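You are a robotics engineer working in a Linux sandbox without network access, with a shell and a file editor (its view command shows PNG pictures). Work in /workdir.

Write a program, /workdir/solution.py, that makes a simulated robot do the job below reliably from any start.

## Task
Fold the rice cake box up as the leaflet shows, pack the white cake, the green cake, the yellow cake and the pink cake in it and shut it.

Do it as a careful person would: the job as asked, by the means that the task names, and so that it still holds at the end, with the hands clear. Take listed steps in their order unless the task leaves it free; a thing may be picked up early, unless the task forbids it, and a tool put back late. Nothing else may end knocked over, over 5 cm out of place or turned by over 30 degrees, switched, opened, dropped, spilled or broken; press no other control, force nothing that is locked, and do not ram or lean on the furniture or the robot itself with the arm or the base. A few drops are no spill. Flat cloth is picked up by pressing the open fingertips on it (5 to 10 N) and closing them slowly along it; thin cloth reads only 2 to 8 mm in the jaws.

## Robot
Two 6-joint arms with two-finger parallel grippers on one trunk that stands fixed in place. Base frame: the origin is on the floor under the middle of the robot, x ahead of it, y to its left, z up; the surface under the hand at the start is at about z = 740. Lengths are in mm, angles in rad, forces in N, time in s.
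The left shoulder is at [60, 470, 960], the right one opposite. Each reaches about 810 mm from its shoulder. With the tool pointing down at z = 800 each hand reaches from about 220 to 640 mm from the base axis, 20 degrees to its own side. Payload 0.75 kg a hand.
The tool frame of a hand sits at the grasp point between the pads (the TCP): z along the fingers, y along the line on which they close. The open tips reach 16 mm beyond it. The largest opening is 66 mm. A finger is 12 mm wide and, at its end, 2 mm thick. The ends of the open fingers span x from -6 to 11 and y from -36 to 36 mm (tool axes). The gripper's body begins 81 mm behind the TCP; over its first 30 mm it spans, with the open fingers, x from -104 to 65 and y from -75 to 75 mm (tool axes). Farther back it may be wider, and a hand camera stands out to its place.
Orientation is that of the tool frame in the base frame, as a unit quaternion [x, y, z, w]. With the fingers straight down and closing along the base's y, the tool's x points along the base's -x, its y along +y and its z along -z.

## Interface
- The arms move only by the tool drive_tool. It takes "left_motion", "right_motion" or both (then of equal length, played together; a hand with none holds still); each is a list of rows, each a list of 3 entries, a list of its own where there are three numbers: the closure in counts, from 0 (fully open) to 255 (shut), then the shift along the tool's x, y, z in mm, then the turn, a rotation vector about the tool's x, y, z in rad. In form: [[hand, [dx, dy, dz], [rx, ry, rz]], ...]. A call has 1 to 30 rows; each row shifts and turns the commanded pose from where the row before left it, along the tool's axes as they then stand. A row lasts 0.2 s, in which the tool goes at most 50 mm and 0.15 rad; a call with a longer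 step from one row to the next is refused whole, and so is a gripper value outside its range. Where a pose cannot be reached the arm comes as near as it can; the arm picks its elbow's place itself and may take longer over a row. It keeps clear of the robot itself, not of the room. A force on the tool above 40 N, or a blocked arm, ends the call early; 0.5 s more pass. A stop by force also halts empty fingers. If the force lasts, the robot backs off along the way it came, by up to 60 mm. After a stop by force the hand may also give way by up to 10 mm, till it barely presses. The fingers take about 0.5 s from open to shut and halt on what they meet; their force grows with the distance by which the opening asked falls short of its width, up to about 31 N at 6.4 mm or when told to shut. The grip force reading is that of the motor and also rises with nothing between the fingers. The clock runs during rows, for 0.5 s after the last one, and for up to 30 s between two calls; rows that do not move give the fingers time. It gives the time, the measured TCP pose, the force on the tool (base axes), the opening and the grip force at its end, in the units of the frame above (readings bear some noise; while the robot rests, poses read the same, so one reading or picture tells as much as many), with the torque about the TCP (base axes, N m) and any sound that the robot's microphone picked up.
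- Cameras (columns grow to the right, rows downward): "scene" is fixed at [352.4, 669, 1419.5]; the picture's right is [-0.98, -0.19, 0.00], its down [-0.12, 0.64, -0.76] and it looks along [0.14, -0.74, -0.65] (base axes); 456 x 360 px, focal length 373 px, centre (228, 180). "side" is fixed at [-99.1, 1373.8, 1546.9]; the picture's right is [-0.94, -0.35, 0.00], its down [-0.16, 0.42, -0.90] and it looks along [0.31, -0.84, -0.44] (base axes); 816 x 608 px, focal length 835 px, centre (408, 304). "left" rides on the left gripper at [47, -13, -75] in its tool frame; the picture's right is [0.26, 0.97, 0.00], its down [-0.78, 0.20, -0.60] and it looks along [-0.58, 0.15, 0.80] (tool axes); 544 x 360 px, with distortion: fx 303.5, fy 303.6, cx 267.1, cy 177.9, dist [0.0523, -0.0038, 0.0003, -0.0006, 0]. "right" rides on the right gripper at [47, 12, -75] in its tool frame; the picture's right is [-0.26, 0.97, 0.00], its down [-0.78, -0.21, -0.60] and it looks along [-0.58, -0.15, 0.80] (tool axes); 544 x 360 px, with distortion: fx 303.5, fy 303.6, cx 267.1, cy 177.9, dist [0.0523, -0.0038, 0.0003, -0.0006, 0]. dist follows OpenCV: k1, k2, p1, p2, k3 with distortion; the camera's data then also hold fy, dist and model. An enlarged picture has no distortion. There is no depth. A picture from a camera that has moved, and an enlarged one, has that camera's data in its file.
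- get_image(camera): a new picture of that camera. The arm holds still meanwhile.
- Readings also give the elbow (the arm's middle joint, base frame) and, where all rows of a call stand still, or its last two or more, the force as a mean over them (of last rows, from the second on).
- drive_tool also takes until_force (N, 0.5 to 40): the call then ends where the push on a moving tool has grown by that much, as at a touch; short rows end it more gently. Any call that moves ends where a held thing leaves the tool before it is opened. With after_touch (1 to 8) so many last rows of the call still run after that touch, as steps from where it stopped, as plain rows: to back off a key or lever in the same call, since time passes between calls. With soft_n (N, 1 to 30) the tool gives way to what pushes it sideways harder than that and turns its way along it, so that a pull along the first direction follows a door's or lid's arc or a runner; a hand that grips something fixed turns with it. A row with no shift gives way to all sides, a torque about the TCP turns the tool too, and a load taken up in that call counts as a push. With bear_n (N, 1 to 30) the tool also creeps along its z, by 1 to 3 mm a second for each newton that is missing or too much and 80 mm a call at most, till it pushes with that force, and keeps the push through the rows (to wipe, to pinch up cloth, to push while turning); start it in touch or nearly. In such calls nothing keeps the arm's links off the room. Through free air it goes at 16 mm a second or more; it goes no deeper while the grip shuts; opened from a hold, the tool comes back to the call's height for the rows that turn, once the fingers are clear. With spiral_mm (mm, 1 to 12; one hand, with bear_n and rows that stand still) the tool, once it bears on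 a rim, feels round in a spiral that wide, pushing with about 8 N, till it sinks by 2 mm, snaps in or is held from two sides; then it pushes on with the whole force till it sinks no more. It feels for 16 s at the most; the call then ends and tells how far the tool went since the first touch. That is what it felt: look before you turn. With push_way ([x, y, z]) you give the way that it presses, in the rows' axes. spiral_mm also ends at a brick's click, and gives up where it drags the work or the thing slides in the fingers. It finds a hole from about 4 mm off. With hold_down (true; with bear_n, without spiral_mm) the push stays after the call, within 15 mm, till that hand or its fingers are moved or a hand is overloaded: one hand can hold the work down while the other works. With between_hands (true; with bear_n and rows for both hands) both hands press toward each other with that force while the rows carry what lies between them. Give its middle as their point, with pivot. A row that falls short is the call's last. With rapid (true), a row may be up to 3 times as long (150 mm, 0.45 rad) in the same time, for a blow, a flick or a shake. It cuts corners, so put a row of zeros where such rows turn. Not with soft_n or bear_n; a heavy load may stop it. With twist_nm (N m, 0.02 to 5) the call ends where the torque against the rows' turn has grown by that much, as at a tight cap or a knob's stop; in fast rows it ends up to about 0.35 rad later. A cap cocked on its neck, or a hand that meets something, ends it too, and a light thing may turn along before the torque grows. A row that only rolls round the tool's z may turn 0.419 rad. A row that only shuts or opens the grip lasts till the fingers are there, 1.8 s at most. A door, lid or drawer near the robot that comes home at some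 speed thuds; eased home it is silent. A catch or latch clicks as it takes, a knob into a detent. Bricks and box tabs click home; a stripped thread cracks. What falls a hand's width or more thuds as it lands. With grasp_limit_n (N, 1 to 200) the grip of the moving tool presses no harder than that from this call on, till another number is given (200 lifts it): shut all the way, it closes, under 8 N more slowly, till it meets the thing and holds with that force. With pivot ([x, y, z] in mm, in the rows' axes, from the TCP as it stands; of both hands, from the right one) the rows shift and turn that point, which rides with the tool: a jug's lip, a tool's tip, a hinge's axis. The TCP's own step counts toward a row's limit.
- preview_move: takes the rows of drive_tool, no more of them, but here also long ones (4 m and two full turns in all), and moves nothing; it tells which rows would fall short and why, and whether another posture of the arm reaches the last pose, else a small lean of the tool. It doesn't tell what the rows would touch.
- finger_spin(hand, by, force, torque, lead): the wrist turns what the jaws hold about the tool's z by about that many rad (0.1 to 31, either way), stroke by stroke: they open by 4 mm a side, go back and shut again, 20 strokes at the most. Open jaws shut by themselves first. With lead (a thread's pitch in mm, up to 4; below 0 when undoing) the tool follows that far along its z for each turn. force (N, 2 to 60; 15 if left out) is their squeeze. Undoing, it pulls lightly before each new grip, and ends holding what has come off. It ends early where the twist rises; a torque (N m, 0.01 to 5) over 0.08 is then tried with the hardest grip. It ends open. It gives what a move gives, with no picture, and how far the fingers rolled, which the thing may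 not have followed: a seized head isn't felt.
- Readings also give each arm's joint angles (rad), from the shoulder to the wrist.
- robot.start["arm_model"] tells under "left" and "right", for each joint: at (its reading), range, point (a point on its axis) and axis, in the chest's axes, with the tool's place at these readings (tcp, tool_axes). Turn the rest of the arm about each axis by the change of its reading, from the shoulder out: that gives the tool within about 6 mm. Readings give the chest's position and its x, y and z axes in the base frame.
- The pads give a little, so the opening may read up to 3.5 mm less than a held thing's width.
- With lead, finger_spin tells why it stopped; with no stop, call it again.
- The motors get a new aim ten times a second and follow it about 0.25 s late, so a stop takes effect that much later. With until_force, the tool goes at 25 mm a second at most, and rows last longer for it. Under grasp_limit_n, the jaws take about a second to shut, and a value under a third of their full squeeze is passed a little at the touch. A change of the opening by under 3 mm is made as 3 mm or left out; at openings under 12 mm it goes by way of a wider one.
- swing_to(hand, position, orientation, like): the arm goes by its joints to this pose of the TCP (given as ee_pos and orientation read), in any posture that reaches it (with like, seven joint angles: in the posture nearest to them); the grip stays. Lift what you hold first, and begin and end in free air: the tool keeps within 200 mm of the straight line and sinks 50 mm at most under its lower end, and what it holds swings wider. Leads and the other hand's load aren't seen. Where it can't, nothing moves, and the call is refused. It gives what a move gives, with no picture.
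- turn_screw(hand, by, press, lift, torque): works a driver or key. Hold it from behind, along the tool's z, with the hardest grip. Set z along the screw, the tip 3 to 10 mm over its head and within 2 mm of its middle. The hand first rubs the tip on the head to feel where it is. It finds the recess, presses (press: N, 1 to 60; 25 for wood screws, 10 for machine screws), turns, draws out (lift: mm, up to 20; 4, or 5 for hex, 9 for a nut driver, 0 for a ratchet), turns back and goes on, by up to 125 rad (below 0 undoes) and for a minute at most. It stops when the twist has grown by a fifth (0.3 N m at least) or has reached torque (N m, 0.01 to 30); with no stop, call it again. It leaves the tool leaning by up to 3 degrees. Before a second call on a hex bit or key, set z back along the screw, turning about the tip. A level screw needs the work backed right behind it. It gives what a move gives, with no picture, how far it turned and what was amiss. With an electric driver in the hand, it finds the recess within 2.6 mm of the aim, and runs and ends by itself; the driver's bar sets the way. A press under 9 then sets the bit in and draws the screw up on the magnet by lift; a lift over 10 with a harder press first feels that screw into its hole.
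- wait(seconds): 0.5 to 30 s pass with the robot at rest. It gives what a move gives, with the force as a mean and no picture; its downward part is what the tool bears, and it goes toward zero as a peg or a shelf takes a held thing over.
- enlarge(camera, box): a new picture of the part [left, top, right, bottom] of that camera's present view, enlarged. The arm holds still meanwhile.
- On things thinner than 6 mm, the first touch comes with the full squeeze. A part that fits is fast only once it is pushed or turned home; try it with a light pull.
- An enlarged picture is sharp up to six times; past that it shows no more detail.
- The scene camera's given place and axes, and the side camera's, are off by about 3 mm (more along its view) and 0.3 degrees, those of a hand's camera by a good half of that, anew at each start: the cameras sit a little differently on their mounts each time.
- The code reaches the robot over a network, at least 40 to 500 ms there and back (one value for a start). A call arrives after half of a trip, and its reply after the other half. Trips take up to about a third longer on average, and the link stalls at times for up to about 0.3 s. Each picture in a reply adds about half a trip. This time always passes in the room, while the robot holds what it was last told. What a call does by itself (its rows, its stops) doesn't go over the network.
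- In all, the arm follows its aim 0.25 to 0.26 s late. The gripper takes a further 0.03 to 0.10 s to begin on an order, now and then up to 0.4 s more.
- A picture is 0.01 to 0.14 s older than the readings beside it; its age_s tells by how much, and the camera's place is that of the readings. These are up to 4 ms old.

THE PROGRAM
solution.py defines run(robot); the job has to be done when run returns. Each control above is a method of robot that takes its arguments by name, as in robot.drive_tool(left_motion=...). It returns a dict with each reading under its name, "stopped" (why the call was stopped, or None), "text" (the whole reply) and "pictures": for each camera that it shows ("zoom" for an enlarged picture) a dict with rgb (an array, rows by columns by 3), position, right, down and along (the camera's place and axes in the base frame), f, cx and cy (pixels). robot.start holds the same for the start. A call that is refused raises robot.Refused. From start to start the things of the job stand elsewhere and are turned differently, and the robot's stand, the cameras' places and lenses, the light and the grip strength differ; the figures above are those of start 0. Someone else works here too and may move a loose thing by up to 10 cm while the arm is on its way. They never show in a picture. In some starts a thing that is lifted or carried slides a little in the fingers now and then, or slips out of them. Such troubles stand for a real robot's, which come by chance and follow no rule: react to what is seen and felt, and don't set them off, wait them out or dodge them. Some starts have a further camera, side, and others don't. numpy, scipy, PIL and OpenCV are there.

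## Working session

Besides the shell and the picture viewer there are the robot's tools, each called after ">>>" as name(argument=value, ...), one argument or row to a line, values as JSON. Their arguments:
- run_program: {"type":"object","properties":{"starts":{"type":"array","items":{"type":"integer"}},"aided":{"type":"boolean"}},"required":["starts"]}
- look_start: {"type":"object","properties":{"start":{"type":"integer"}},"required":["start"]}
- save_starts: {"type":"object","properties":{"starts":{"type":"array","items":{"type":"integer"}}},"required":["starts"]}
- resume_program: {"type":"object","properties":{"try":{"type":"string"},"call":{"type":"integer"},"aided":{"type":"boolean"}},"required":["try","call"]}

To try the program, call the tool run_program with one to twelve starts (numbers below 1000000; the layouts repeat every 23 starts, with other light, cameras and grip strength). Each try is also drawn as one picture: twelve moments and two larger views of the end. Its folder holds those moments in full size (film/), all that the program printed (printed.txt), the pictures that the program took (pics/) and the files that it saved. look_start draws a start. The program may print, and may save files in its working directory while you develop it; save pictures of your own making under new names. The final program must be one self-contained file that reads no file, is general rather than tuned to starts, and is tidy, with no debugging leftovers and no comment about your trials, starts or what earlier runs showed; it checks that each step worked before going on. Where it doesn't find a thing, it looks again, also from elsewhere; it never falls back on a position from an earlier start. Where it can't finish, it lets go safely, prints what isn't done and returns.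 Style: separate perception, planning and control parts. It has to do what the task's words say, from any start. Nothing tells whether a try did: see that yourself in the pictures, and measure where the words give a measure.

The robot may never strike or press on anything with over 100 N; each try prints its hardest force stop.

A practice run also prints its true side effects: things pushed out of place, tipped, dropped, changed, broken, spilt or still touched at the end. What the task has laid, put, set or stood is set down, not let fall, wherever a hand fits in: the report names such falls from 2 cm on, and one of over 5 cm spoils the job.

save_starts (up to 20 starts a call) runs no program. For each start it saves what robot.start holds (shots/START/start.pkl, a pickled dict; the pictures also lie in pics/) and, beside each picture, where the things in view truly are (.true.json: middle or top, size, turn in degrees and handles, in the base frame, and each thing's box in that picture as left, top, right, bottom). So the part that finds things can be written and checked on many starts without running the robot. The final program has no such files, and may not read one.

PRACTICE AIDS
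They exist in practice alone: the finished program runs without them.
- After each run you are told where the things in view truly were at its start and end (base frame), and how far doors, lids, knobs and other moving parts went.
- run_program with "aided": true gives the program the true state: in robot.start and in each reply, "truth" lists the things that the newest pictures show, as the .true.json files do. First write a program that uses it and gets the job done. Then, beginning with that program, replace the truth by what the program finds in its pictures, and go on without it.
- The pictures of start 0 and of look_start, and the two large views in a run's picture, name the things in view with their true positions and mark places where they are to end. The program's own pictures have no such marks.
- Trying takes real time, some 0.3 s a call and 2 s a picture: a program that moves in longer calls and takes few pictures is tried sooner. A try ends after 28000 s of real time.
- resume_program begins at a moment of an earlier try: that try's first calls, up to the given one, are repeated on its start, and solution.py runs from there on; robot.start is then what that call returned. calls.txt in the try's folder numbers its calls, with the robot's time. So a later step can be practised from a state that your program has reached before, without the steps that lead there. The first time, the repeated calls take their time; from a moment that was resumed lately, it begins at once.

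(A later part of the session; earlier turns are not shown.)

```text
truly, at the start (base frame, mm): rice cake box middle [269.0, 150.0, 741.0], turned -108.0 degrees; white cake middle [475.0, -230.0, 767.0], turned 82.0 degrees; rice cake box inside top [271.0, 149.0, 743.0], turned -108.0 degrees; green cake middle [485.0, -134.0, 767.0], turned 90.0 degrees; yellow cake middle [379.0, -220.0, 767.0], turned 78.0 degrees; pink cake middle [389.0, -124.0, 767.0], turned 86.0 degrees; rice cake box back wall middle [371.0, 118.0, 741.0], turned to -0.0 degrees (shut 90.0, open 0.0); rice cake box right back ear middle [336.0, 12.0, 741.0], turned to 0.0 degrees (shut 90.0, open 0.0); cake board middle [432.0, -177.0, 746.0], turned 84.0 degrees; rice cake box right side middle [236.0, 44.0, 741.0], turned to 0.0 degrees (shut 90.0, open 0.0); rice cake box lid middle [467.0, 87.0, 741.0], turned to 0.0 degrees (shut 90.0, open 0.0); rice cake box left back ear middle [403.0, 224.0, 741.0], turned to 0.0 degrees (shut 90.0, open 0.0); rice cake box left side middle [303.0, 256.0, 741.0], turned to 0.0 degrees (shut 90.0, open 0.0); rice cake box right lid wing middle [439.0, -10.0, 741.0], turned to 0.0 degrees (shut 90.0, open 0.0); rice cake box left lid wing middle [500.0, 182.0, 741.0], turned to 0.0 degrees (shut 90.0, open 0.0); rice cake box front wall middle [168.0, 182.0, 741.0], turned to -0.0 degrees (shut 90.0, open 0.0)
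truly, at the end (base frame, mm): rice cake box middle [317.0, 73.0, 741.0], turned -17.0 degrees; white cake middle [296.0, 125.0, 758.0], turned -17.0 degrees; rice cake box inside top [318.0, 74.0, 743.0], turned -17.0 degrees; green cake middle [277.0, 60.0, 758.0], turned 163.0 degrees; yellow cake middle [360.0, 100.0, 758.0], turned -109.0 degrees; pink cake middle [342.0, 37.0, 758.0], turned 162.0 degrees; rice cake box wall top middle [294.0, -2.0, 791.0], turned to 80.9 degrees (shut 90.0, open 0.0); cake board middle [432.0, -177.0, 746.0], turned 84.0 degrees; rice cake box front wall middle [293.0, -5.0, 766.0], turned to 89.5 degrees (shut 90.0, open 0.0); rice cake box inner wall middle [295.0, 1.0, 767.0], turned to 98.1 degrees (shut 90.0, open 0.0); rice cake box left back ear middle [284.0, 165.0, 766.0], turned to 89.6 degrees (shut 90.0, open 0.0); rice cake box lid flap middle [296.0, 5.0, 764.0], turned to 87.5 degrees (shut 90.0, open 0.0); rice cake box left front ear middle [239.0, 15.0, 766.0], turned to 89.6 degrees (shut 90.0, open 0.0); rice cake box back wall middle [341.0, 151.0, 766.0], turned to 89.7 degrees (shut 90.0, open 0.0); rice cake box lid middle [319.0, 78.0, 787.0], turned to 92.7 degrees (shut 90.0, open 0.0); rice cake box right back ear middle [397.0, 130.0, 766.0], turned to 89.6 degrees (shut 90.0, open 0.0)
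truly, parts that move: rice cake box back wall turns from 90 (shut) to 0 (open) degrees: -0 at the start, -8.2 to 90.5 on the way, 89.7 at the end; rice cake box right back ear turns from 90 (shut) to 0 (open) degrees: 0 at the start, -27.9 to 160.5 on the way, 89.6 at the end; rice cake box right side turns from 90 (shut) to 0 (open) degrees: 0 at the start, 0 to 146.1 on the way, 89.5 at the end; rice cake box lid turns from 90 (shut) to 0 (open) degrees: 0 at the start, -1.8 to 92.7 on the way, 92.7 at the end; rice cake box left back ear turns from 90 (shut) to 0 (open) degrees: 0 at the start, -27.9 to 161.4 on the way, 89.6 at the end; rice cake box left side turns from 90 (shut) to 0 (open) degrees: 0 at the start, -0.2 to 146.6 on the way, 89.5 at the end; rice cake box right lid wing turns from 90 (shut) to 0 (open) degrees: 0 at the start, 0 to 167.8 on the way, 90.9 at the end; rice cake box left lid wing turns from 90 (shut) to 0 (open) degrees: 0 at the start, 0 to 171.7 on the way, 93.7 at the end
END

start 125: the program ran to its end; ended at 1461 s after 770 calls; force stops 3, the hardest at 40 N; side effects: none; picture: runs/093_start125/film.png
truly, at the start (base frame, mm): rice cake box middle [405.0, 295.0, 741.0], turned -65.0 degrees; white cake middle [529.0, -86.0, 767.0], turned 143.0 degrees; rice cake box inside top [406.0, 296.0, 743.0], turned -65.0 degrees; green cake middle [451.0, -31.0, 767.0], turned 151.0 degrees; yellow cake middle [474.0, -164.0, 767.0], turned 139.0 degrees; pink cake middle [396.0, -109.0, 767.0], turned 147.0 degrees; rice cake box front wall middle [308.0, 250.0, 741.0], turned to -0.0 degrees (shut 90.0, open 0.0); rice cake box right side middle [452.0, 194.0, 741.0], turned to 0.0 degrees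 (shut 90.0, open 0.0); rice cake box right front ear middle [354.0, 149.0, 741.0], turned to -0.0 degrees (shut 90.0, open 0.0); rice cake box wall top middle [283.0, 238.0, 741.0], turned to -0.0 degrees (shut 90.0, open 0.0); rice cake box inner wall middle [258.0, 227.0, 741.0], turned to 0.0 degrees (shut 90.0, open 0.0); rice cake box back wall middle [501.0, 340.0, 741.0], turned to -0.0 degrees (shut 90.0, open 0.0); rice cake box left side middle [358.0, 396.0, 741.0], turned to 0.0 degrees (shut 90.0, open 0.0); rice cake box left front ear middle [260.0, 350.0, 741.0], turned to -0.0 degrees (shut 90.0, open 0.0); rice cake box right back ear middle [548.0, 239.0, 741.0], turned to 0.0 degrees (shut 90.0, open 0.0); rice cake box left back ear middle [454.0, 440.0, 741.0], turned to 0.0 degrees (shut 90.0, open 0.0)
truly, at the end (base frame, mm): rice cake box middle [322.0, 126.0, 741.0], turned -28.0 degrees; white cake middle [308.0, 172.0, 758.0], turned 151.0 degrees; rice cake box inside top [322.0, 127.0, 743.0], turned -28.0 degrees; green cake middle [276.0, 117.0, 758.0], turned 152.0 degrees; yellow cake middle [369.0, 144.0, 758.0], turned -119.0 degrees; pink cake middle [339.0, 85.0, 758.0], turned 152.0 degrees; rice cake box left back ear middle [305.0, 223.0, 766.0], turned to 89.6 degrees (shut 90.0, open 0.0); rice cake box back wall middle [359.0, 198.0, 766.0], turned to 89.4 degrees (shut 90.0, open 0.0); rice cake box left lid wing middle [250.0, 167.0, 768.0], turned to 87.9 degrees (shut 90.0, open 0.0); rice cake box left side middle [245.0, 166.0, 766.0], turned to 89.5 degrees (shut 90.0, open 0.0); rice cake box lid middle [324.0, 131.0, 787.0], turned to 92.9 degrees (shut 90.0, open 0.0); cake board middle [462.0, -97.0, 746.0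], turned 145.0 degrees; rice cake box right back ear middle [410.0, 168.0, 766.0], turned to 89.6 degrees (shut 90.0, open 0.0); rice cake box wall top middle [285.0, 56.0, 791.0], turned to 79.9 degrees (shut 90.0, open 0.0); rice cake box right front ear middle [336.0, 30.0, 766.0], turned to 89.6 degrees (shut 90.0, open 0.0); rice cake box front wall middle [284.0, 53.0, 766.0], turned to 89.5 degrees (shut 90.0, open 0.0)
truly, parts that move: rice cake box front wall turns from 90 (shut) to 0 (open) degrees: -0 at the start, -0.1 to 90.5 on the way, 89.5 at the end; rice cake box right side turns from 90 (shut) to 0 (open) degrees: 0 at the start, 0 to 146.3 on the way, 89.5 at the end; rice cake box right front ear turns from 90 (shut) to 0 (open) degrees: -0 at the start, -21.3 to 153.1 on the way, 89.6 at the end; rice cake box wall top turns from 90 (shut) to 0 (open) degrees: -0 at the start, -0 to 97 on the way, 79.9 at the end; rice cake box inner wall turns from 90 (shut) to 0 (open) degrees: 0 at the start, 0 to 109.8 on the way, 99.1 at the end; rice cake box back wall turns from 90 (shut) to 0 (open) degrees: -0 at the start, -7.4 to 90.5 on the way, 89.4 at the end; rice cake box left side turns from 90 (shut) to 0 (open) degrees: 0 at the start, -0.2 to 147.9 on the way, 89.5 at the end; rice cake box left front ear turns from 90 (shut) to 0 (open) degrees: -0 at the start, -27.8 to 149.7 on the way, 89.6 at the end
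END

start 126: the program ran to its end; ended at 1410 s after 805 calls; force stops 0; side effects: none; picture: runs/093_start126/film.png
truly, at the start (base frame, mm): rice cake box middle [291.0, 197.0, 741.0], turned -69.0 degrees; white cake middle [419.0, -182.0, 767.0], turned 32.0 degrees; rice cake box inside top [292.0, 197.0, 743.0], turned -69.0 degrees; green cake middle [499.0, -128.0, 767.0], turned 40.0 degrees; yellow cake middle [365.0, -102.0, 767.0], turned 28.0 degrees; pink cake middle [445.0, -48.0, 767.0], turned 36.0 degrees; cake board middle [432.0, -115.0, 746.0], turned 34.0 degrees; rice cake box back wall middle [390.0, 234.0, 741.0], turned to -0.0 degrees (shut 90.0, open 0.0); rice cake box right back ear middle [429.0, 130.0, 741.0], turned to 0.0 degrees (shut 90.0, open 0.0); rice cake box left back ear middle [350.0, 338.0, 741.0], turned to 0.0 degrees (shut 90.0, open 0.0); rice cake box right side middle [330.0, 93.0, 741.0], turned to 0.0 degrees (shut 90.0, open 0.0); rice cake box lid middle [484.0, 270.0, 741.0], turned to 0.0 degrees (shut 90.0, open 0.0); rice cake box left side middle [251.0, 301.0, 741.0], turned to 0.0 degrees (shut 90.0, open 0.0); rice cake box right lid wing middle [523.0, 177.0, 741.0], turned to 0.0 degrees (shut 90.0, open 0.0); rice cake box left lid wing middle [452.0, 365.0, 741.0], turned to 0.0 degrees (shut 90.0, open 0.0); rice cake box front wall middle [191.0, 159.0, 741.0], turned to -0.0 degrees (shut 90.0, open 0.0)
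truly, at the end (base frame, mm): rice cake box middle [326.0, 121.0, 741.0], turned -29.0 degrees; white cake middle [313.0, 168.0, 758.0], turned -29.0 degrees; rice cake box inside top [327.0, 122.0, 743.0], turned -29.0 degrees; green cake middle [279.0, 111.0, 758.0], turned -18.0 degrees; yellow cake middle [373.0, 136.0, 758.0], turned 152.0 degrees; pink cake middle [343.0, 80.0, 758.0], turned 62.0 degrees; rice cake box left back ear middle [312.0, 218.0, 766.0], turned to 89.4 degrees (shut 90.0, open 0.0); rice cake box back wall middle [366.0, 193.0, 766.0], turned to 87.4 degrees (shut 90.0, open 0.0); rice cake box left lid wing middle [256.0, 164.0, 772.0], turned to 90.9 degrees (shut 90.0, open 0.0); rice cake box left side middle [250.0, 163.0, 766.0], turned to 89.5 degrees (shut 90.0, open 0.0); rice cake box lid middle [329.0, 127.0, 791.0], turned to 92.4 degrees (shut 90.0, open 0.0); cake board middle [432.0, -115.0, 746.0], turned 34.0 degrees; rice cake box right back ear middle [415.0, 161.0, 766.0], turned to 89.4 degrees (shut 90.0, open 0.0); rice cake box wall top middle [288.0, 52.0, 791.0], turned to 80.6 degrees (shut 90.0, open 0.0); rice cake box right front ear middle [338.0, 25.0, 766.0], turned to 89.6 degrees (shut 90.0, open 0.0); rice cake box front wall middle [286.0, 49.0, 766.0], turned to 89.5 degrees (shut 90.0, open 0.0)
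truly, parts that move: rice cake box back wall turns from 90 (shut) to 0 (open) degrees: -0 at the start, -5.8 to 90.7 on the way, 87.4 at the end; rice cake box right back ear turns from 90 (shut) to 0 (open) degrees: 0 at the start, -19.1 to 162.3 on the way, 89.4 at the end; rice cake box left back ear turns from 90 (shut) to 0 (open) degrees: 0 at the start, -27.9 to 158.8 on the way, 89.4 at the end; rice cake box right side turns from 90 (shut) to 0 (open) degrees: 0 at the start, 0 to 144.6 on the way, 89.5 at the end; rice cake box lid turns from 90 (shut) to 0 (open) degrees: 0 at the start, -2.1 to 92.5 on the way, 92.4 at the end; rice cake box left side turns from 90 (shut) to 0 (open) degrees: 0 at the start, -0.2 to 146.9 on the way, 89.5 at the end; rice cake box right lid wing turns from 90 (shut) to 0 (open) degrees: 0 at the start, 0 to 156.9 on the way, 89.5 at the end; rice cake box left lid wing turns from 90 (shut) to 0 (open) degrees: 0 at the start, 0 to 171.1 on the way, 90.9 at the end
END

start 145: the program ran to its end; ended at 1447 s after 836 calls; force stops 2, the hardest at 40 N; side effects: none; picture: runs/093_start145/film.png
truly, at the start (base frame, mm): rice cake box middle [327.0, 148.0, 741.0], turned -70.0 degrees; white cake middle [374.0, -194.0, 767.0], turned -29.0 degrees; rice cake box inside top [329.0, 149.0, 743.0], turned -70.0 degrees; green cake middle [459.0, -237.0, 767.0], turned -21.0 degrees; yellow cake middle [416.0, -108.0, 767.0], turned -33.0 degrees; pink cake middle [502.0, -151.0, 767.0], turned -25.0 degrees; cake board middle [438.0, -173.0, 746.0], turned -27.0 degrees; rice cake box front wall middle [227.0, 112.0, 741.0], turned to -0.0 degrees (shut 90.0, open 0.0); rice cake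 box wall top middle [201.0, 102.0, 741.0], turned to -0.0 degrees (shut 90.0, open 0.0); rice cake box right front ear middle [264.0, 7.0, 741.0], turned to -0.0 degrees (shut 90.0, open 0.0); rice cake box inner wall middle [175.0, 93.0, 741.0], turned to -0.0 degrees (shut 90.0, open 0.0); rice cake box right side middle [365.0, 44.0, 741.0], turned to 0.0 degrees (shut 90.0, open 0.0); rice cake box left front ear middle [188.0, 216.0, 741.0], turned to -0.0 degrees (shut 90.0, open 0.0); rice cake box left side middle [289.0, 253.0, 741.0], turned to 0.0 degrees (shut 90.0, open 0.0); rice cake box back wall middle [427.0, 185.0, 741.0], turned to -0.0 degrees (shut 90.0, open 0.0); rice cake box right back ear middle [464.0, 80.0, 741.0], turned to 0.0 degrees (shut 90.0, open 0.0)
truly, at the end (base frame, mm): rice cake box middle [327.0, 109.0, 741.0], turned -17.0 degrees; white cake middle [303.0, 155.0, 758.0], turned 73.0 degrees; rice cake box inside top [328.0, 111.0, 743.0], turned -17.0 degrees; green cake middle [283.0, 94.0, 758.0], turned -17.0 degrees; yellow cake middle [371.0, 135.0, 758.0], turned 73.0 degrees; pink cake middle [353.0, 73.0, 758.0], turned -17.0 degrees; rice cake box left back ear middle [293.0, 202.0, 766.0], turned to 89.4 degrees (shut 90.0, open 0.0); cake board middle [438.0, -173.0, 746.0], turned -27.0 degrees; rice cake box back wall middle [351.0, 189.0, 766.0], turned to 87.5 degrees (shut 90.0, open 0.0); rice cake box wall top middle [304.0, 34.0, 791.0], turned to 78.5 degrees (shut 90.0, open 0.0); rice cake box right front ear middle [359.0, 18.0, 766.0], turned to 89.6 degrees (shut 90.0, open 0.0); rice cake box right back ear middle [407.0, 167.0, 766.0], turned to 89.4 degrees (shut 90.0, open 0.0); rice cake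 box lid middle [329.0, 116.0, 790.0], turned to 92.7 degrees (shut 90.0, open 0.0); rice cake box front wall middle [303.0, 31.0, 766.0], turned to 89.5 degrees (shut 90.0, open 0.0); rice cake box left lid wing middle [252.0, 137.0, 771.0], turned to 95.2 degrees (shut 90.0, open 0.0); rice cake box inner wall middle [305.0, 38.0, 768.0], turned to 100.5 degrees (shut 90.0, open 0.0)
truly, parts that move: rice cake box front wall turns from 90 (shut) to 0 (open) degrees: -0 at the start, -0 to 90.6 on the way, 89.5 at the end; rice cake box wall top turns from 90 (shut) to 0 (open) degrees: -0 at the start, -0 to 97.5 on the way, 78.5 at the end; rice cake box right front ear turns from 90 (shut) to 0 (open) degrees: -0 at the start, -23.9 to 158.5 on the way, 89.6 at the end; rice cake box inner wall turns from 90 (shut) to 0 (open) degrees: -0 at the start, -0.1 to 110.2 on the way, 100.5 at the end; rice cake box right side turns from 90 (shut) to 0 (open) degrees: 0 at the start, 0 to 147 on the way, 89.5 at the end; rice cake box left front ear turns from 90 (shut) to 0 (open) degrees: -0 at the start, -28 to 158.2 on the way, 89.6 at the end; rice cake box left side turns from 90 (shut) to 0 (open) degrees: 0 at the start, -0.3 to 148.6 on the way, 88.7 at the end; rice cake box back wall turns from 90 (shut) to 0 (open) degrees: -0 at the start, -10.4 to 90.8 on the way, 87.5 at the end
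END
```

```bash
cd /workdir; awk '/===== 17/{f=1} f' runs/093_start116/log.txt | cut -c1-210 | head -130
```

```text
607 ===== 17 creasing the back wall t=1062 cpu=63
607 reach TipBack m=21 l-1+1
610 look lr 157/233 [368 40 83] err[1.0 0.0 -1.0]
613 gripped l A/B [-73 10.6 25.7] [-82 10.6 25.7] gap 8.4 F [5.6 4.9 2.6] q [58, 60, 44, 4, 77, 55] 23.9
622 look lrSCSI 694/919,694/919,444/906 [369 45 83] err[2.0 0.0 -1.0] B=29 L=2(-1) Fl=69(70)
622 ===== 18 packing the white cake t=1091 cpu=65
624 look lr 370/504 [369 45 83] err[2.0 0.0 -1.0]
628 cake white 1 140 491 -226 y6 f12 s0.91 err 1 -2 0 y0 t0
630 cake white 1 40 491 -228 y6 f12 s0.76 err 1 -4 0 y0 t0
633 gripped r A/B [26.4 2.9 13.1] [-21.6 2.8 12.8] gap 48.0 F [-5.2 -1.8 2.8] q [22, 39, 90, 26, 48, -92] 2.5
635 STOP stopped in row 11 (right hand): the held thing left the tool; the commanded pose is now the measured one [[1.0, -1.0, 1.0], [2.0, 3.0, 0.0]]
636 gripped r A/B [-58 -71 85] [-58 -71 85] gap 0.0 F [-4.1 3.2 0.5] q [47, 43, 67, 11, 55, -46] 2.7
641 look lr 274/404 [369 45 83] err[2.0 -0.0 -1.0]
643 look lr 278/398 [369 45 83] err[2.0 -0.0 -1.0]
646 cake white 1 140 475 -92 y0 f12 s0.53 err 5 18 -30 y-1 t0
648 cake white 1 40 none true [470.0, -110.0, 797.0] 91.0 t0
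650 look lr 298/390 [369 45 83] err[2.0 -0.0 -1.0]
652 cake white 1 140 474 -114 y6 f12 s0.76 err 4 -4 -30 y5 t0
654 cake white 1 40 474 -106 y-15 f12 s0.57 err 4 4 -30 y-16 t0
657 gripped r A/B [28.6 4.1 16.2] [-22.5 4.1 15.7] gap 51.1 F [-1.5 -1.8 2.8] q [37, 42, 83, 19, 39, -51] 4.4
661 look lr 226/322 [369 45 83] err[2.0 -0.0 -1.0]
668 look lr 264/366 [369 45 83] err[2.0 0.0 -1.0]
670 cake white 2 40 none true [340.0, 76.0, 788.0] 95.0 t0
672 look lr 262/364 [369 45 83] err[2.0 0.0 -1.0]
674 cake white 1 140 none true [340.0, 76.0, 788.0] 95.0 t0
681 cake white 4 330 347 36 y21 f3 s0.79 err 7 -40 -30 y16 t0
681 ===== 19 packing the green cake t=1208 cpu=70
683 look lr 242/342 [370 45 83] err[3.0 0.0 -1.0]
687 cake green 1 140 none true [343.0, 60.0, 758.0] 110.0 t0
694 cake green 4 330 352 38 y18 f3 s0.84 err 9 -22 0 y-2 t0
696 cake green 1 40 none true [343.0, 60.0, 758.0] 110.0 t0
698 look lr 248/318 [369 45 83] err[2.0 -0.0 -1.0] T=81(78)
701 cake green 1 140 none true [343.0, 60.0, 758.0] 110.0 t0
708 cake green 4 330 344 54 y30 f3 s0.60 err 1 -6 0 y10 t0
708 route [369 45 83] -> [355 73 83] 3 1s
708 reach Slide m=9 l-1+1
712 look lr 189/244 [369 45 83] err[2.0 0.0 -1.0] T=81(78)
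715 gripped l A/B [-76 5.1 39] [-85 5.1 39] gap 8.6 F [-5.2 -4.3 9.1] q [58, 61, 41, 3, 80, 56] 23.8
721 look lr 190/260 [355 76 83] err[2.0 -0.0 -0.0]
723 cake green 1 40 none true [329.0, 91.0, 758.0] 110.0 t0
726 look lr 401/518 [355 76 83] err[2.0 -0.0 -0.0]
730 cake green 1 140 none true [329.0, 91.0, 758.0] 110.0 t0
737 cake green 4 330 331 84 y27 f3 s0.58 err 2 -6 0 y7 t0
737 route [355 76 83] -> [341 48 11.0] 13 1s
737 reach Slide m=12 r+1+1
741 look lr 216/278 [355 76 83] err[2.0 -0.0 0.0]
744 gripped r A/B [-77 12.7 22.8] [-85 12.7 22.6] gap 8.4 F [-9.1 4.6 1.6] q [60, 50, 66, 1, 62, -114] 23.6
750 look lr 194/268 [349 44 10.0] err[2.0 -2.0 0.0]
754 cake green 1 40 none true [356.0, 74.0, 758.0] 37.0 t0
757 gripped l A/B [-12.8 -11.8 27.6] [35 -11.1 28.4] gap 48.0 F [1.1 10.0 25.0] q [51, 31, 102, 7, 33, -10] 2.7
761 look lr 174/224 [349 45 9.5] err[2.0 0.0 -0.0]
768 look lr 208/259 [348 44 9.4] err[1.0 -1.0 -1.0]
770 cake green 2 40 343 48 y33 f3 s0.95 err 2 -0 0 y1 t0
773 look lr 326/438 [349 44 9.5] err[2.0 -1.0 -0.0]
777 cake green 1 140 342 47 y33 f3 s0.95 err 1 -1 0 y1 t0
783 cake green 1 40 342 48 y30 f3 s0.84 err 1 -0 0 y-2 t0
786 gripped l A/B [-25.2 -4.5 17.5] [33 -4.1 17.7] gap 58.6 F [-1.0 7.5 5.9] q [53, 37, 93, 5, 38, -3] 3.4
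792 look lr 321/432 [350 44 9.5] err[2.0 -1.0 -0.0]
796 cake green 1 140 343 45 y27 f3 s0.95 err 1 -1 0 y0 t0
802 cake green 1 40 344 46 y27 f3 s0.85 err 2 -0 0 y0 t0
805 gripped l A/B [-27.1 -6.0 17.4] [28.3 -5.9 17.7] gap 55.4 F [-0.7 4.2 6.0] q [54, 38, 92, 6, 38, -7] 4.0
811 look lr 326/434 [352 44 9.4] err[2.0 -1.0 -1.0]
815 cake green 1 140 343 44 y24 f3 s0.94 err 1 -1 0 y-2 t0
821 cake green 1 40 344 45 y24 f3 s0.84 err 2 -0 0 y-2 t0
824 gripped l A/B [-24.0 -0.8 12.1] [25.9 -0.5 12.0] gap 49.9 F [-1.0 4.2 1.9] q [53, 38, 92, 8, 39, -12] 2.7
828 look lr 185/256 [351 44 9.4] err[1.0 -1.0 -1.0] beR=84(83)
835 look lr 216/266 [353 40 9.6] err[1.0 -0.0 -0.0]
837 cake green 2 40 399 94 y45 f3 s0.79 err 6 5 -13 y32 t44
840 look lr 334/428 [354 39 9.5] err[2.0 -1.0 -0.0]
844 cake green 1 140 399 86 y12 f3 s0.72 err 6 -3 -13 y-1 t44
844 ===== 20 packing the yellow cake t=1617 cpu=84
846 look lr 251/320 [354 39 9.7] err[2.0 -1.0 -0.0]
848 cake yellow 1 140 395 -238 y3 f12 s0.92 err 0 -2 0 y1 t0
850 cake yellow 1 40 395 -238 y0 f12 s0.82 err 0 -0 0 y-2 t0
853 gripped r A/B [27.5 3.8 13.7] [-20.5 3.7 13.2] gap 48.0 F [-2.6 -0.8 2.8] q [26, 26, 116, 34, 32, -92] 2.9
858 look lr 208/293 [354 39 9.6] err[2.0 -1.0 -0.0]
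865 look lr 225/307 [354 40 9.7] err[1.0 -1.0 -0.0]
867 cake yellow 2 40 398 -3 y57 f3 s0.67 err 7 -13 -30 y44 t0
869 look lr 223/312 [355 40 9.7] err[2.0 -1.0 -0.0]
872 cake yellow 1 140 393 13 y18 f3 s0.62 err 2 3 -30 y5 t0
872 ===== 21 packing the pink cake t=1666 cpu=85
874 look lr 271/354 [355 40 9.8] err[2.0 -1.0 -0.0]
876 cake pink 1 140 382 -144 y9 f12 s0.95 err 1 -2 0 y-1 t0
879 cake pink 1 40 382 -144 y9 f12 s0.90 err 1 -2 0 y-1 t0
882 gripped r A/B [3.5 -26.9 12.5] [4.0 23.0 12.4] gap 49.9 F [-2.9 -3.1 2.1] q [52, 30, 108, -29, 29, 67] 2.1
886 look lr 209/291 [355 40 9.7] err[2.0 -1.0 -0.0]
893 look lr 226/334,226/331 [352 34 12.3] err[2.0 -1.0 -1.0]
895 cake pink 2 40 331 -14 y15 f3 s0.75 err 1 -2 0 y3 t0
895 ===== 22 shutting the lid t=1700 cpu=87
895 route [352 34 12.3] -> [338 76 54] 8 1s
895 reach Slide m=22 l-1+1
901 look lr 169/230 [353 34 12.3] err[3.0 -1.0 -1.0]
904 gripped l A/B [-74 9.2 26.9] [-82 9.2 26.7] gap 8.6 F [1.7 -5.1 6.8] q [63, 40, 83, 2, 57, -9] 24.2
910 look lr 174/293 [337 74 54] err[3.0 -0.0 -0.0]
910 reach Closing m=22 l+1+1 r+1-1
913 swing right [54 5.0 0.0 124 -74 -30 -18.0] [54 5.0 125 -74 -30 -18.0]
917 look lrSC 256/393 [336 74 54] err[2.0 0.0 -0.0]
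924 look lrSC 106/160,106/160 [339 76 53] err[1.0 -0.0 0.0] B=91(90) L=61(61) beR=86(90)
936 swing right [22.0 -4.0 0.0 145 110 68 22.0] [22.0 -3.0 145 109 67 21.0]
940 LOST lrSC 114/524,122/563,174/686,190/629,126/624,101/766,114/524,122/563,174/687,190/630,148/729,160/790 [339 76 53] err[15.0 42 -1.0] L=61(42)
941 look lrSCSI 208/732,184/640,256/810,485/790,342/838,210/1016,262/701,245/699,266/733,488/796,434/837,334/968 [326 34 54] err[2.0 0.0 -0.0] B=50 L=40(42) wR=96(93)
941 route [326 34 54] -> [340 76 54] 4 1s
941 reach Slide m=22 l-1+1
944 look lr 151/226 [326 34 54] err[2.0 0.0 -0.0]
947 gripped l A/B [-72 7.7 27.1] [-80 7.6 26.8] gap 8.6 F [3.1 6.1 2.8] q [65, 50, 65, 2, 67, 34] 24.2
953 look lr 182/258 [337 75 53] err[2.0 0.0 -0.0] Fl=71
953 reach Closing m=21 l+1+1 r+1-1
956 swing right [55 5.0 0.0 124 -72 -29.0 -19.0] [55 5.0 125 -72 -28.0 -19.0]
960 look lrSC 165/282 [338 76 52] err[3.0 1.0 -1.0]
967 look lrSC 110/189,112/192 [340 78 53] err[2.0 -1.0 -0.0] B=91(90) L=63(64) beL=87(90) beR=87(90)
979 swing right [22.0 -4.0 0.0 145 110 68 21.0] [22.0 -3.0 145 109 68 21.0]
983 LOST lrSC 120/556,120/485,148/664,198/641,121/669,98/783,116/544,123/579,174/698,199/642,152/710,160/799 [340 78 53] err[16.0 38 -2.0] L=63(45)
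984 look lrSCSI 210/748,185/694,250/834,489/814,354/866,264/1000,264/724,249/724,296/790,488/813,418/848,348/973 [326 40 54] err[2.0 0.0 -1.0] B=51 L=42(45) wR=96(93)
984 route [326 40 54] -> [340 68 54] 3 1s
984 reach Slide m=22 l-1+1
987 look lr 152/220 [326 40 54] err[2.0 -0.0 -1.0]
990 gripped l A/B [-72 7.8 26.6] [-80 7.7 26.4] gap 8.6 F [-3.2 -6.5 6.3] q [65, 49, 67, 2, 67, 34] 24.2
996 look lr 178/235 [337 65 53] err[2.0 -0.0 0.0]
996 reach Closing m=22 l+1+1 r+1-1
999 swing right [54 4.0 0.0 126 -73 -30 -20.0] [53 4.0 127 -73 -30 -19.0]
1003 look lrSC 148/278 [338 65 53] err[3.0 0.0 0.0]
1010 look lrSC 108/176,108/176 [338 66 53] err[2.0 -1.0 0.0] B=91(90) L=62(62) beL=86(90) beR=86(90)
1022 swing right [22.0 -5.0 0.0 145 109 67 22.0] [22.0 -4.0 145 108 66 23.0]
1026 look lrSC 98/448,106/454,128/610,241/570,134/660,108/784,110/468,106/468,158/566,317/544,218/624,197/731 [325 34 55] err[3.0 1.0 -1.0] I=99(95) B=51 L=43(46) wR=90(93)
1026 route [325 34 55] -> [339 76 55] 4 1s
1026 reach Slide m=22 l-1+1
1029 look lr 102/156 [325 34 56] err[3.0 1.0 -0.0] I=99(95)
1032 gripped l A/B [-73 6.2 28.0] [-81 6.1 27.7] gap 8.6 F [-2.5 -3.8 5.0] q [65, 50, 64, 2, 68, 36] 24.2
1038 look lr 190/244 [334 76 54] err[2.0 2.0 -0.0] I=99(96) wR=89(93)
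1038 reach Closing m=22 l+1+1 r+1-1
```

```bash
cd /workdir; grep -n "^class \|^def \|    def " src/p2_perception.py | tr '\n' ';' | sed 's/  */ /g'; echo; for d in runs/0[7-9]*_start*; do [ -f $d/log.txt ] && awk -v d=$d '/=====/{s=$3} /held thing left/{if(s>=18&&s<=21) print d,s,$1,$6}' $d/log.txt; done; echo; for b in 083 088 089 093; do echo $b $(ls -d runs/${b}_* | wc -l) $(cat runs/${b}_*/log.txt | grep -c "===== 21"); done; cat runs/0{88,89,93}_*/log.txt | awk '/=====/{s=$3} /held thing left/{c[s]++} END{for(k in c) printf "%s:%s ",k,c[k]}'
```

```text
12:class Cake(namedtuple("Cake", "x y yaw floor score")):;14: def frame(self):;18:class Picture:;21: def __init__(self, name, data, q=None):;33: def eye(self):;36: def project(self, points):;47: def covers(self, pixels, border=4):;50: def shadow(self, points, z):;55: def from_above(self, image, centre, half, step, z):;61:def sample(image, pixels):;66:def block(start, size=6):;70:class Tracker:;82: def __init__(self, arms):;96: def box(self):;101: def angles(self):;105: def frames(self):;108: def assume(self, index, value, spread):;112: def assume_place(self, place, mm, degrees):;117: def assume_angle(self, name, angle, spread):;120: def make_fast(self, guess):;126: def loosen(self, mm, degrees):;133: def note_posture(self, hand, q):;143: def foot(self, hand):;147: def tool(self, hand, q):;152: def readings(self, hand, tool, bend):;159: def place(self, picture):;175: def jacobian(self, picture, frames, panel, points, normal):;188: def match(self, picture, frames, limit):;210: def fit(self, pictures, rounds=7):;235: def update(self, pictures, guesses=({},)):;242: def fitted(guess, moved=None):;250: def merit(fit):;263:def strongest_edges(picture, pixels, tangent, normal, reach, on_table):;289:def search_box(pictures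, angles, centre, reach, headings, step=4.0):;317:def table_colour(picture, frames):;327:def bare_table(picture, table):;335:def cake_evidence(picture, table, name):;348:def cake_template(picture, centre, yaw, top, step, size):;355: def depth_within(levels):;369:def search_cake(views, name, centre, floor, reach, step, yaws):;385:class Room:;391: def __init__(self):;396: def carve(self, views, frames, cakes):;413: def measure(self, cakes, points=np.zeros((0, 3))):;423: def clearance(self, points):;427: def raised(self, x, y):;431:class Eyes:;434: def __init__(self, link, tracker):;442: def picture(self, name, centre=None, half=300.0):;459: def pictures(self, names, half=300.0):;463: def track(self, pictures, guesses=({},)):;473: def search(self, pictures, centre, reach, headings, guesses=({},)):;483: def views(self, pictures):;489: def find_cake(self, name, pictures, centre, reach, floor_at):;
runs/088_start65 19 701 9
runs/089_start100 18 626 3
runs/089_start100 21 712 3
runs/089_start103 19 697 1
runs/093_start116 18 635 11

083 12 3
088 12 11
089 12 11
093 12 12
3:1 6:8 12:19 14:3 15:4 16:1 18:2 19:2 21:1 
```

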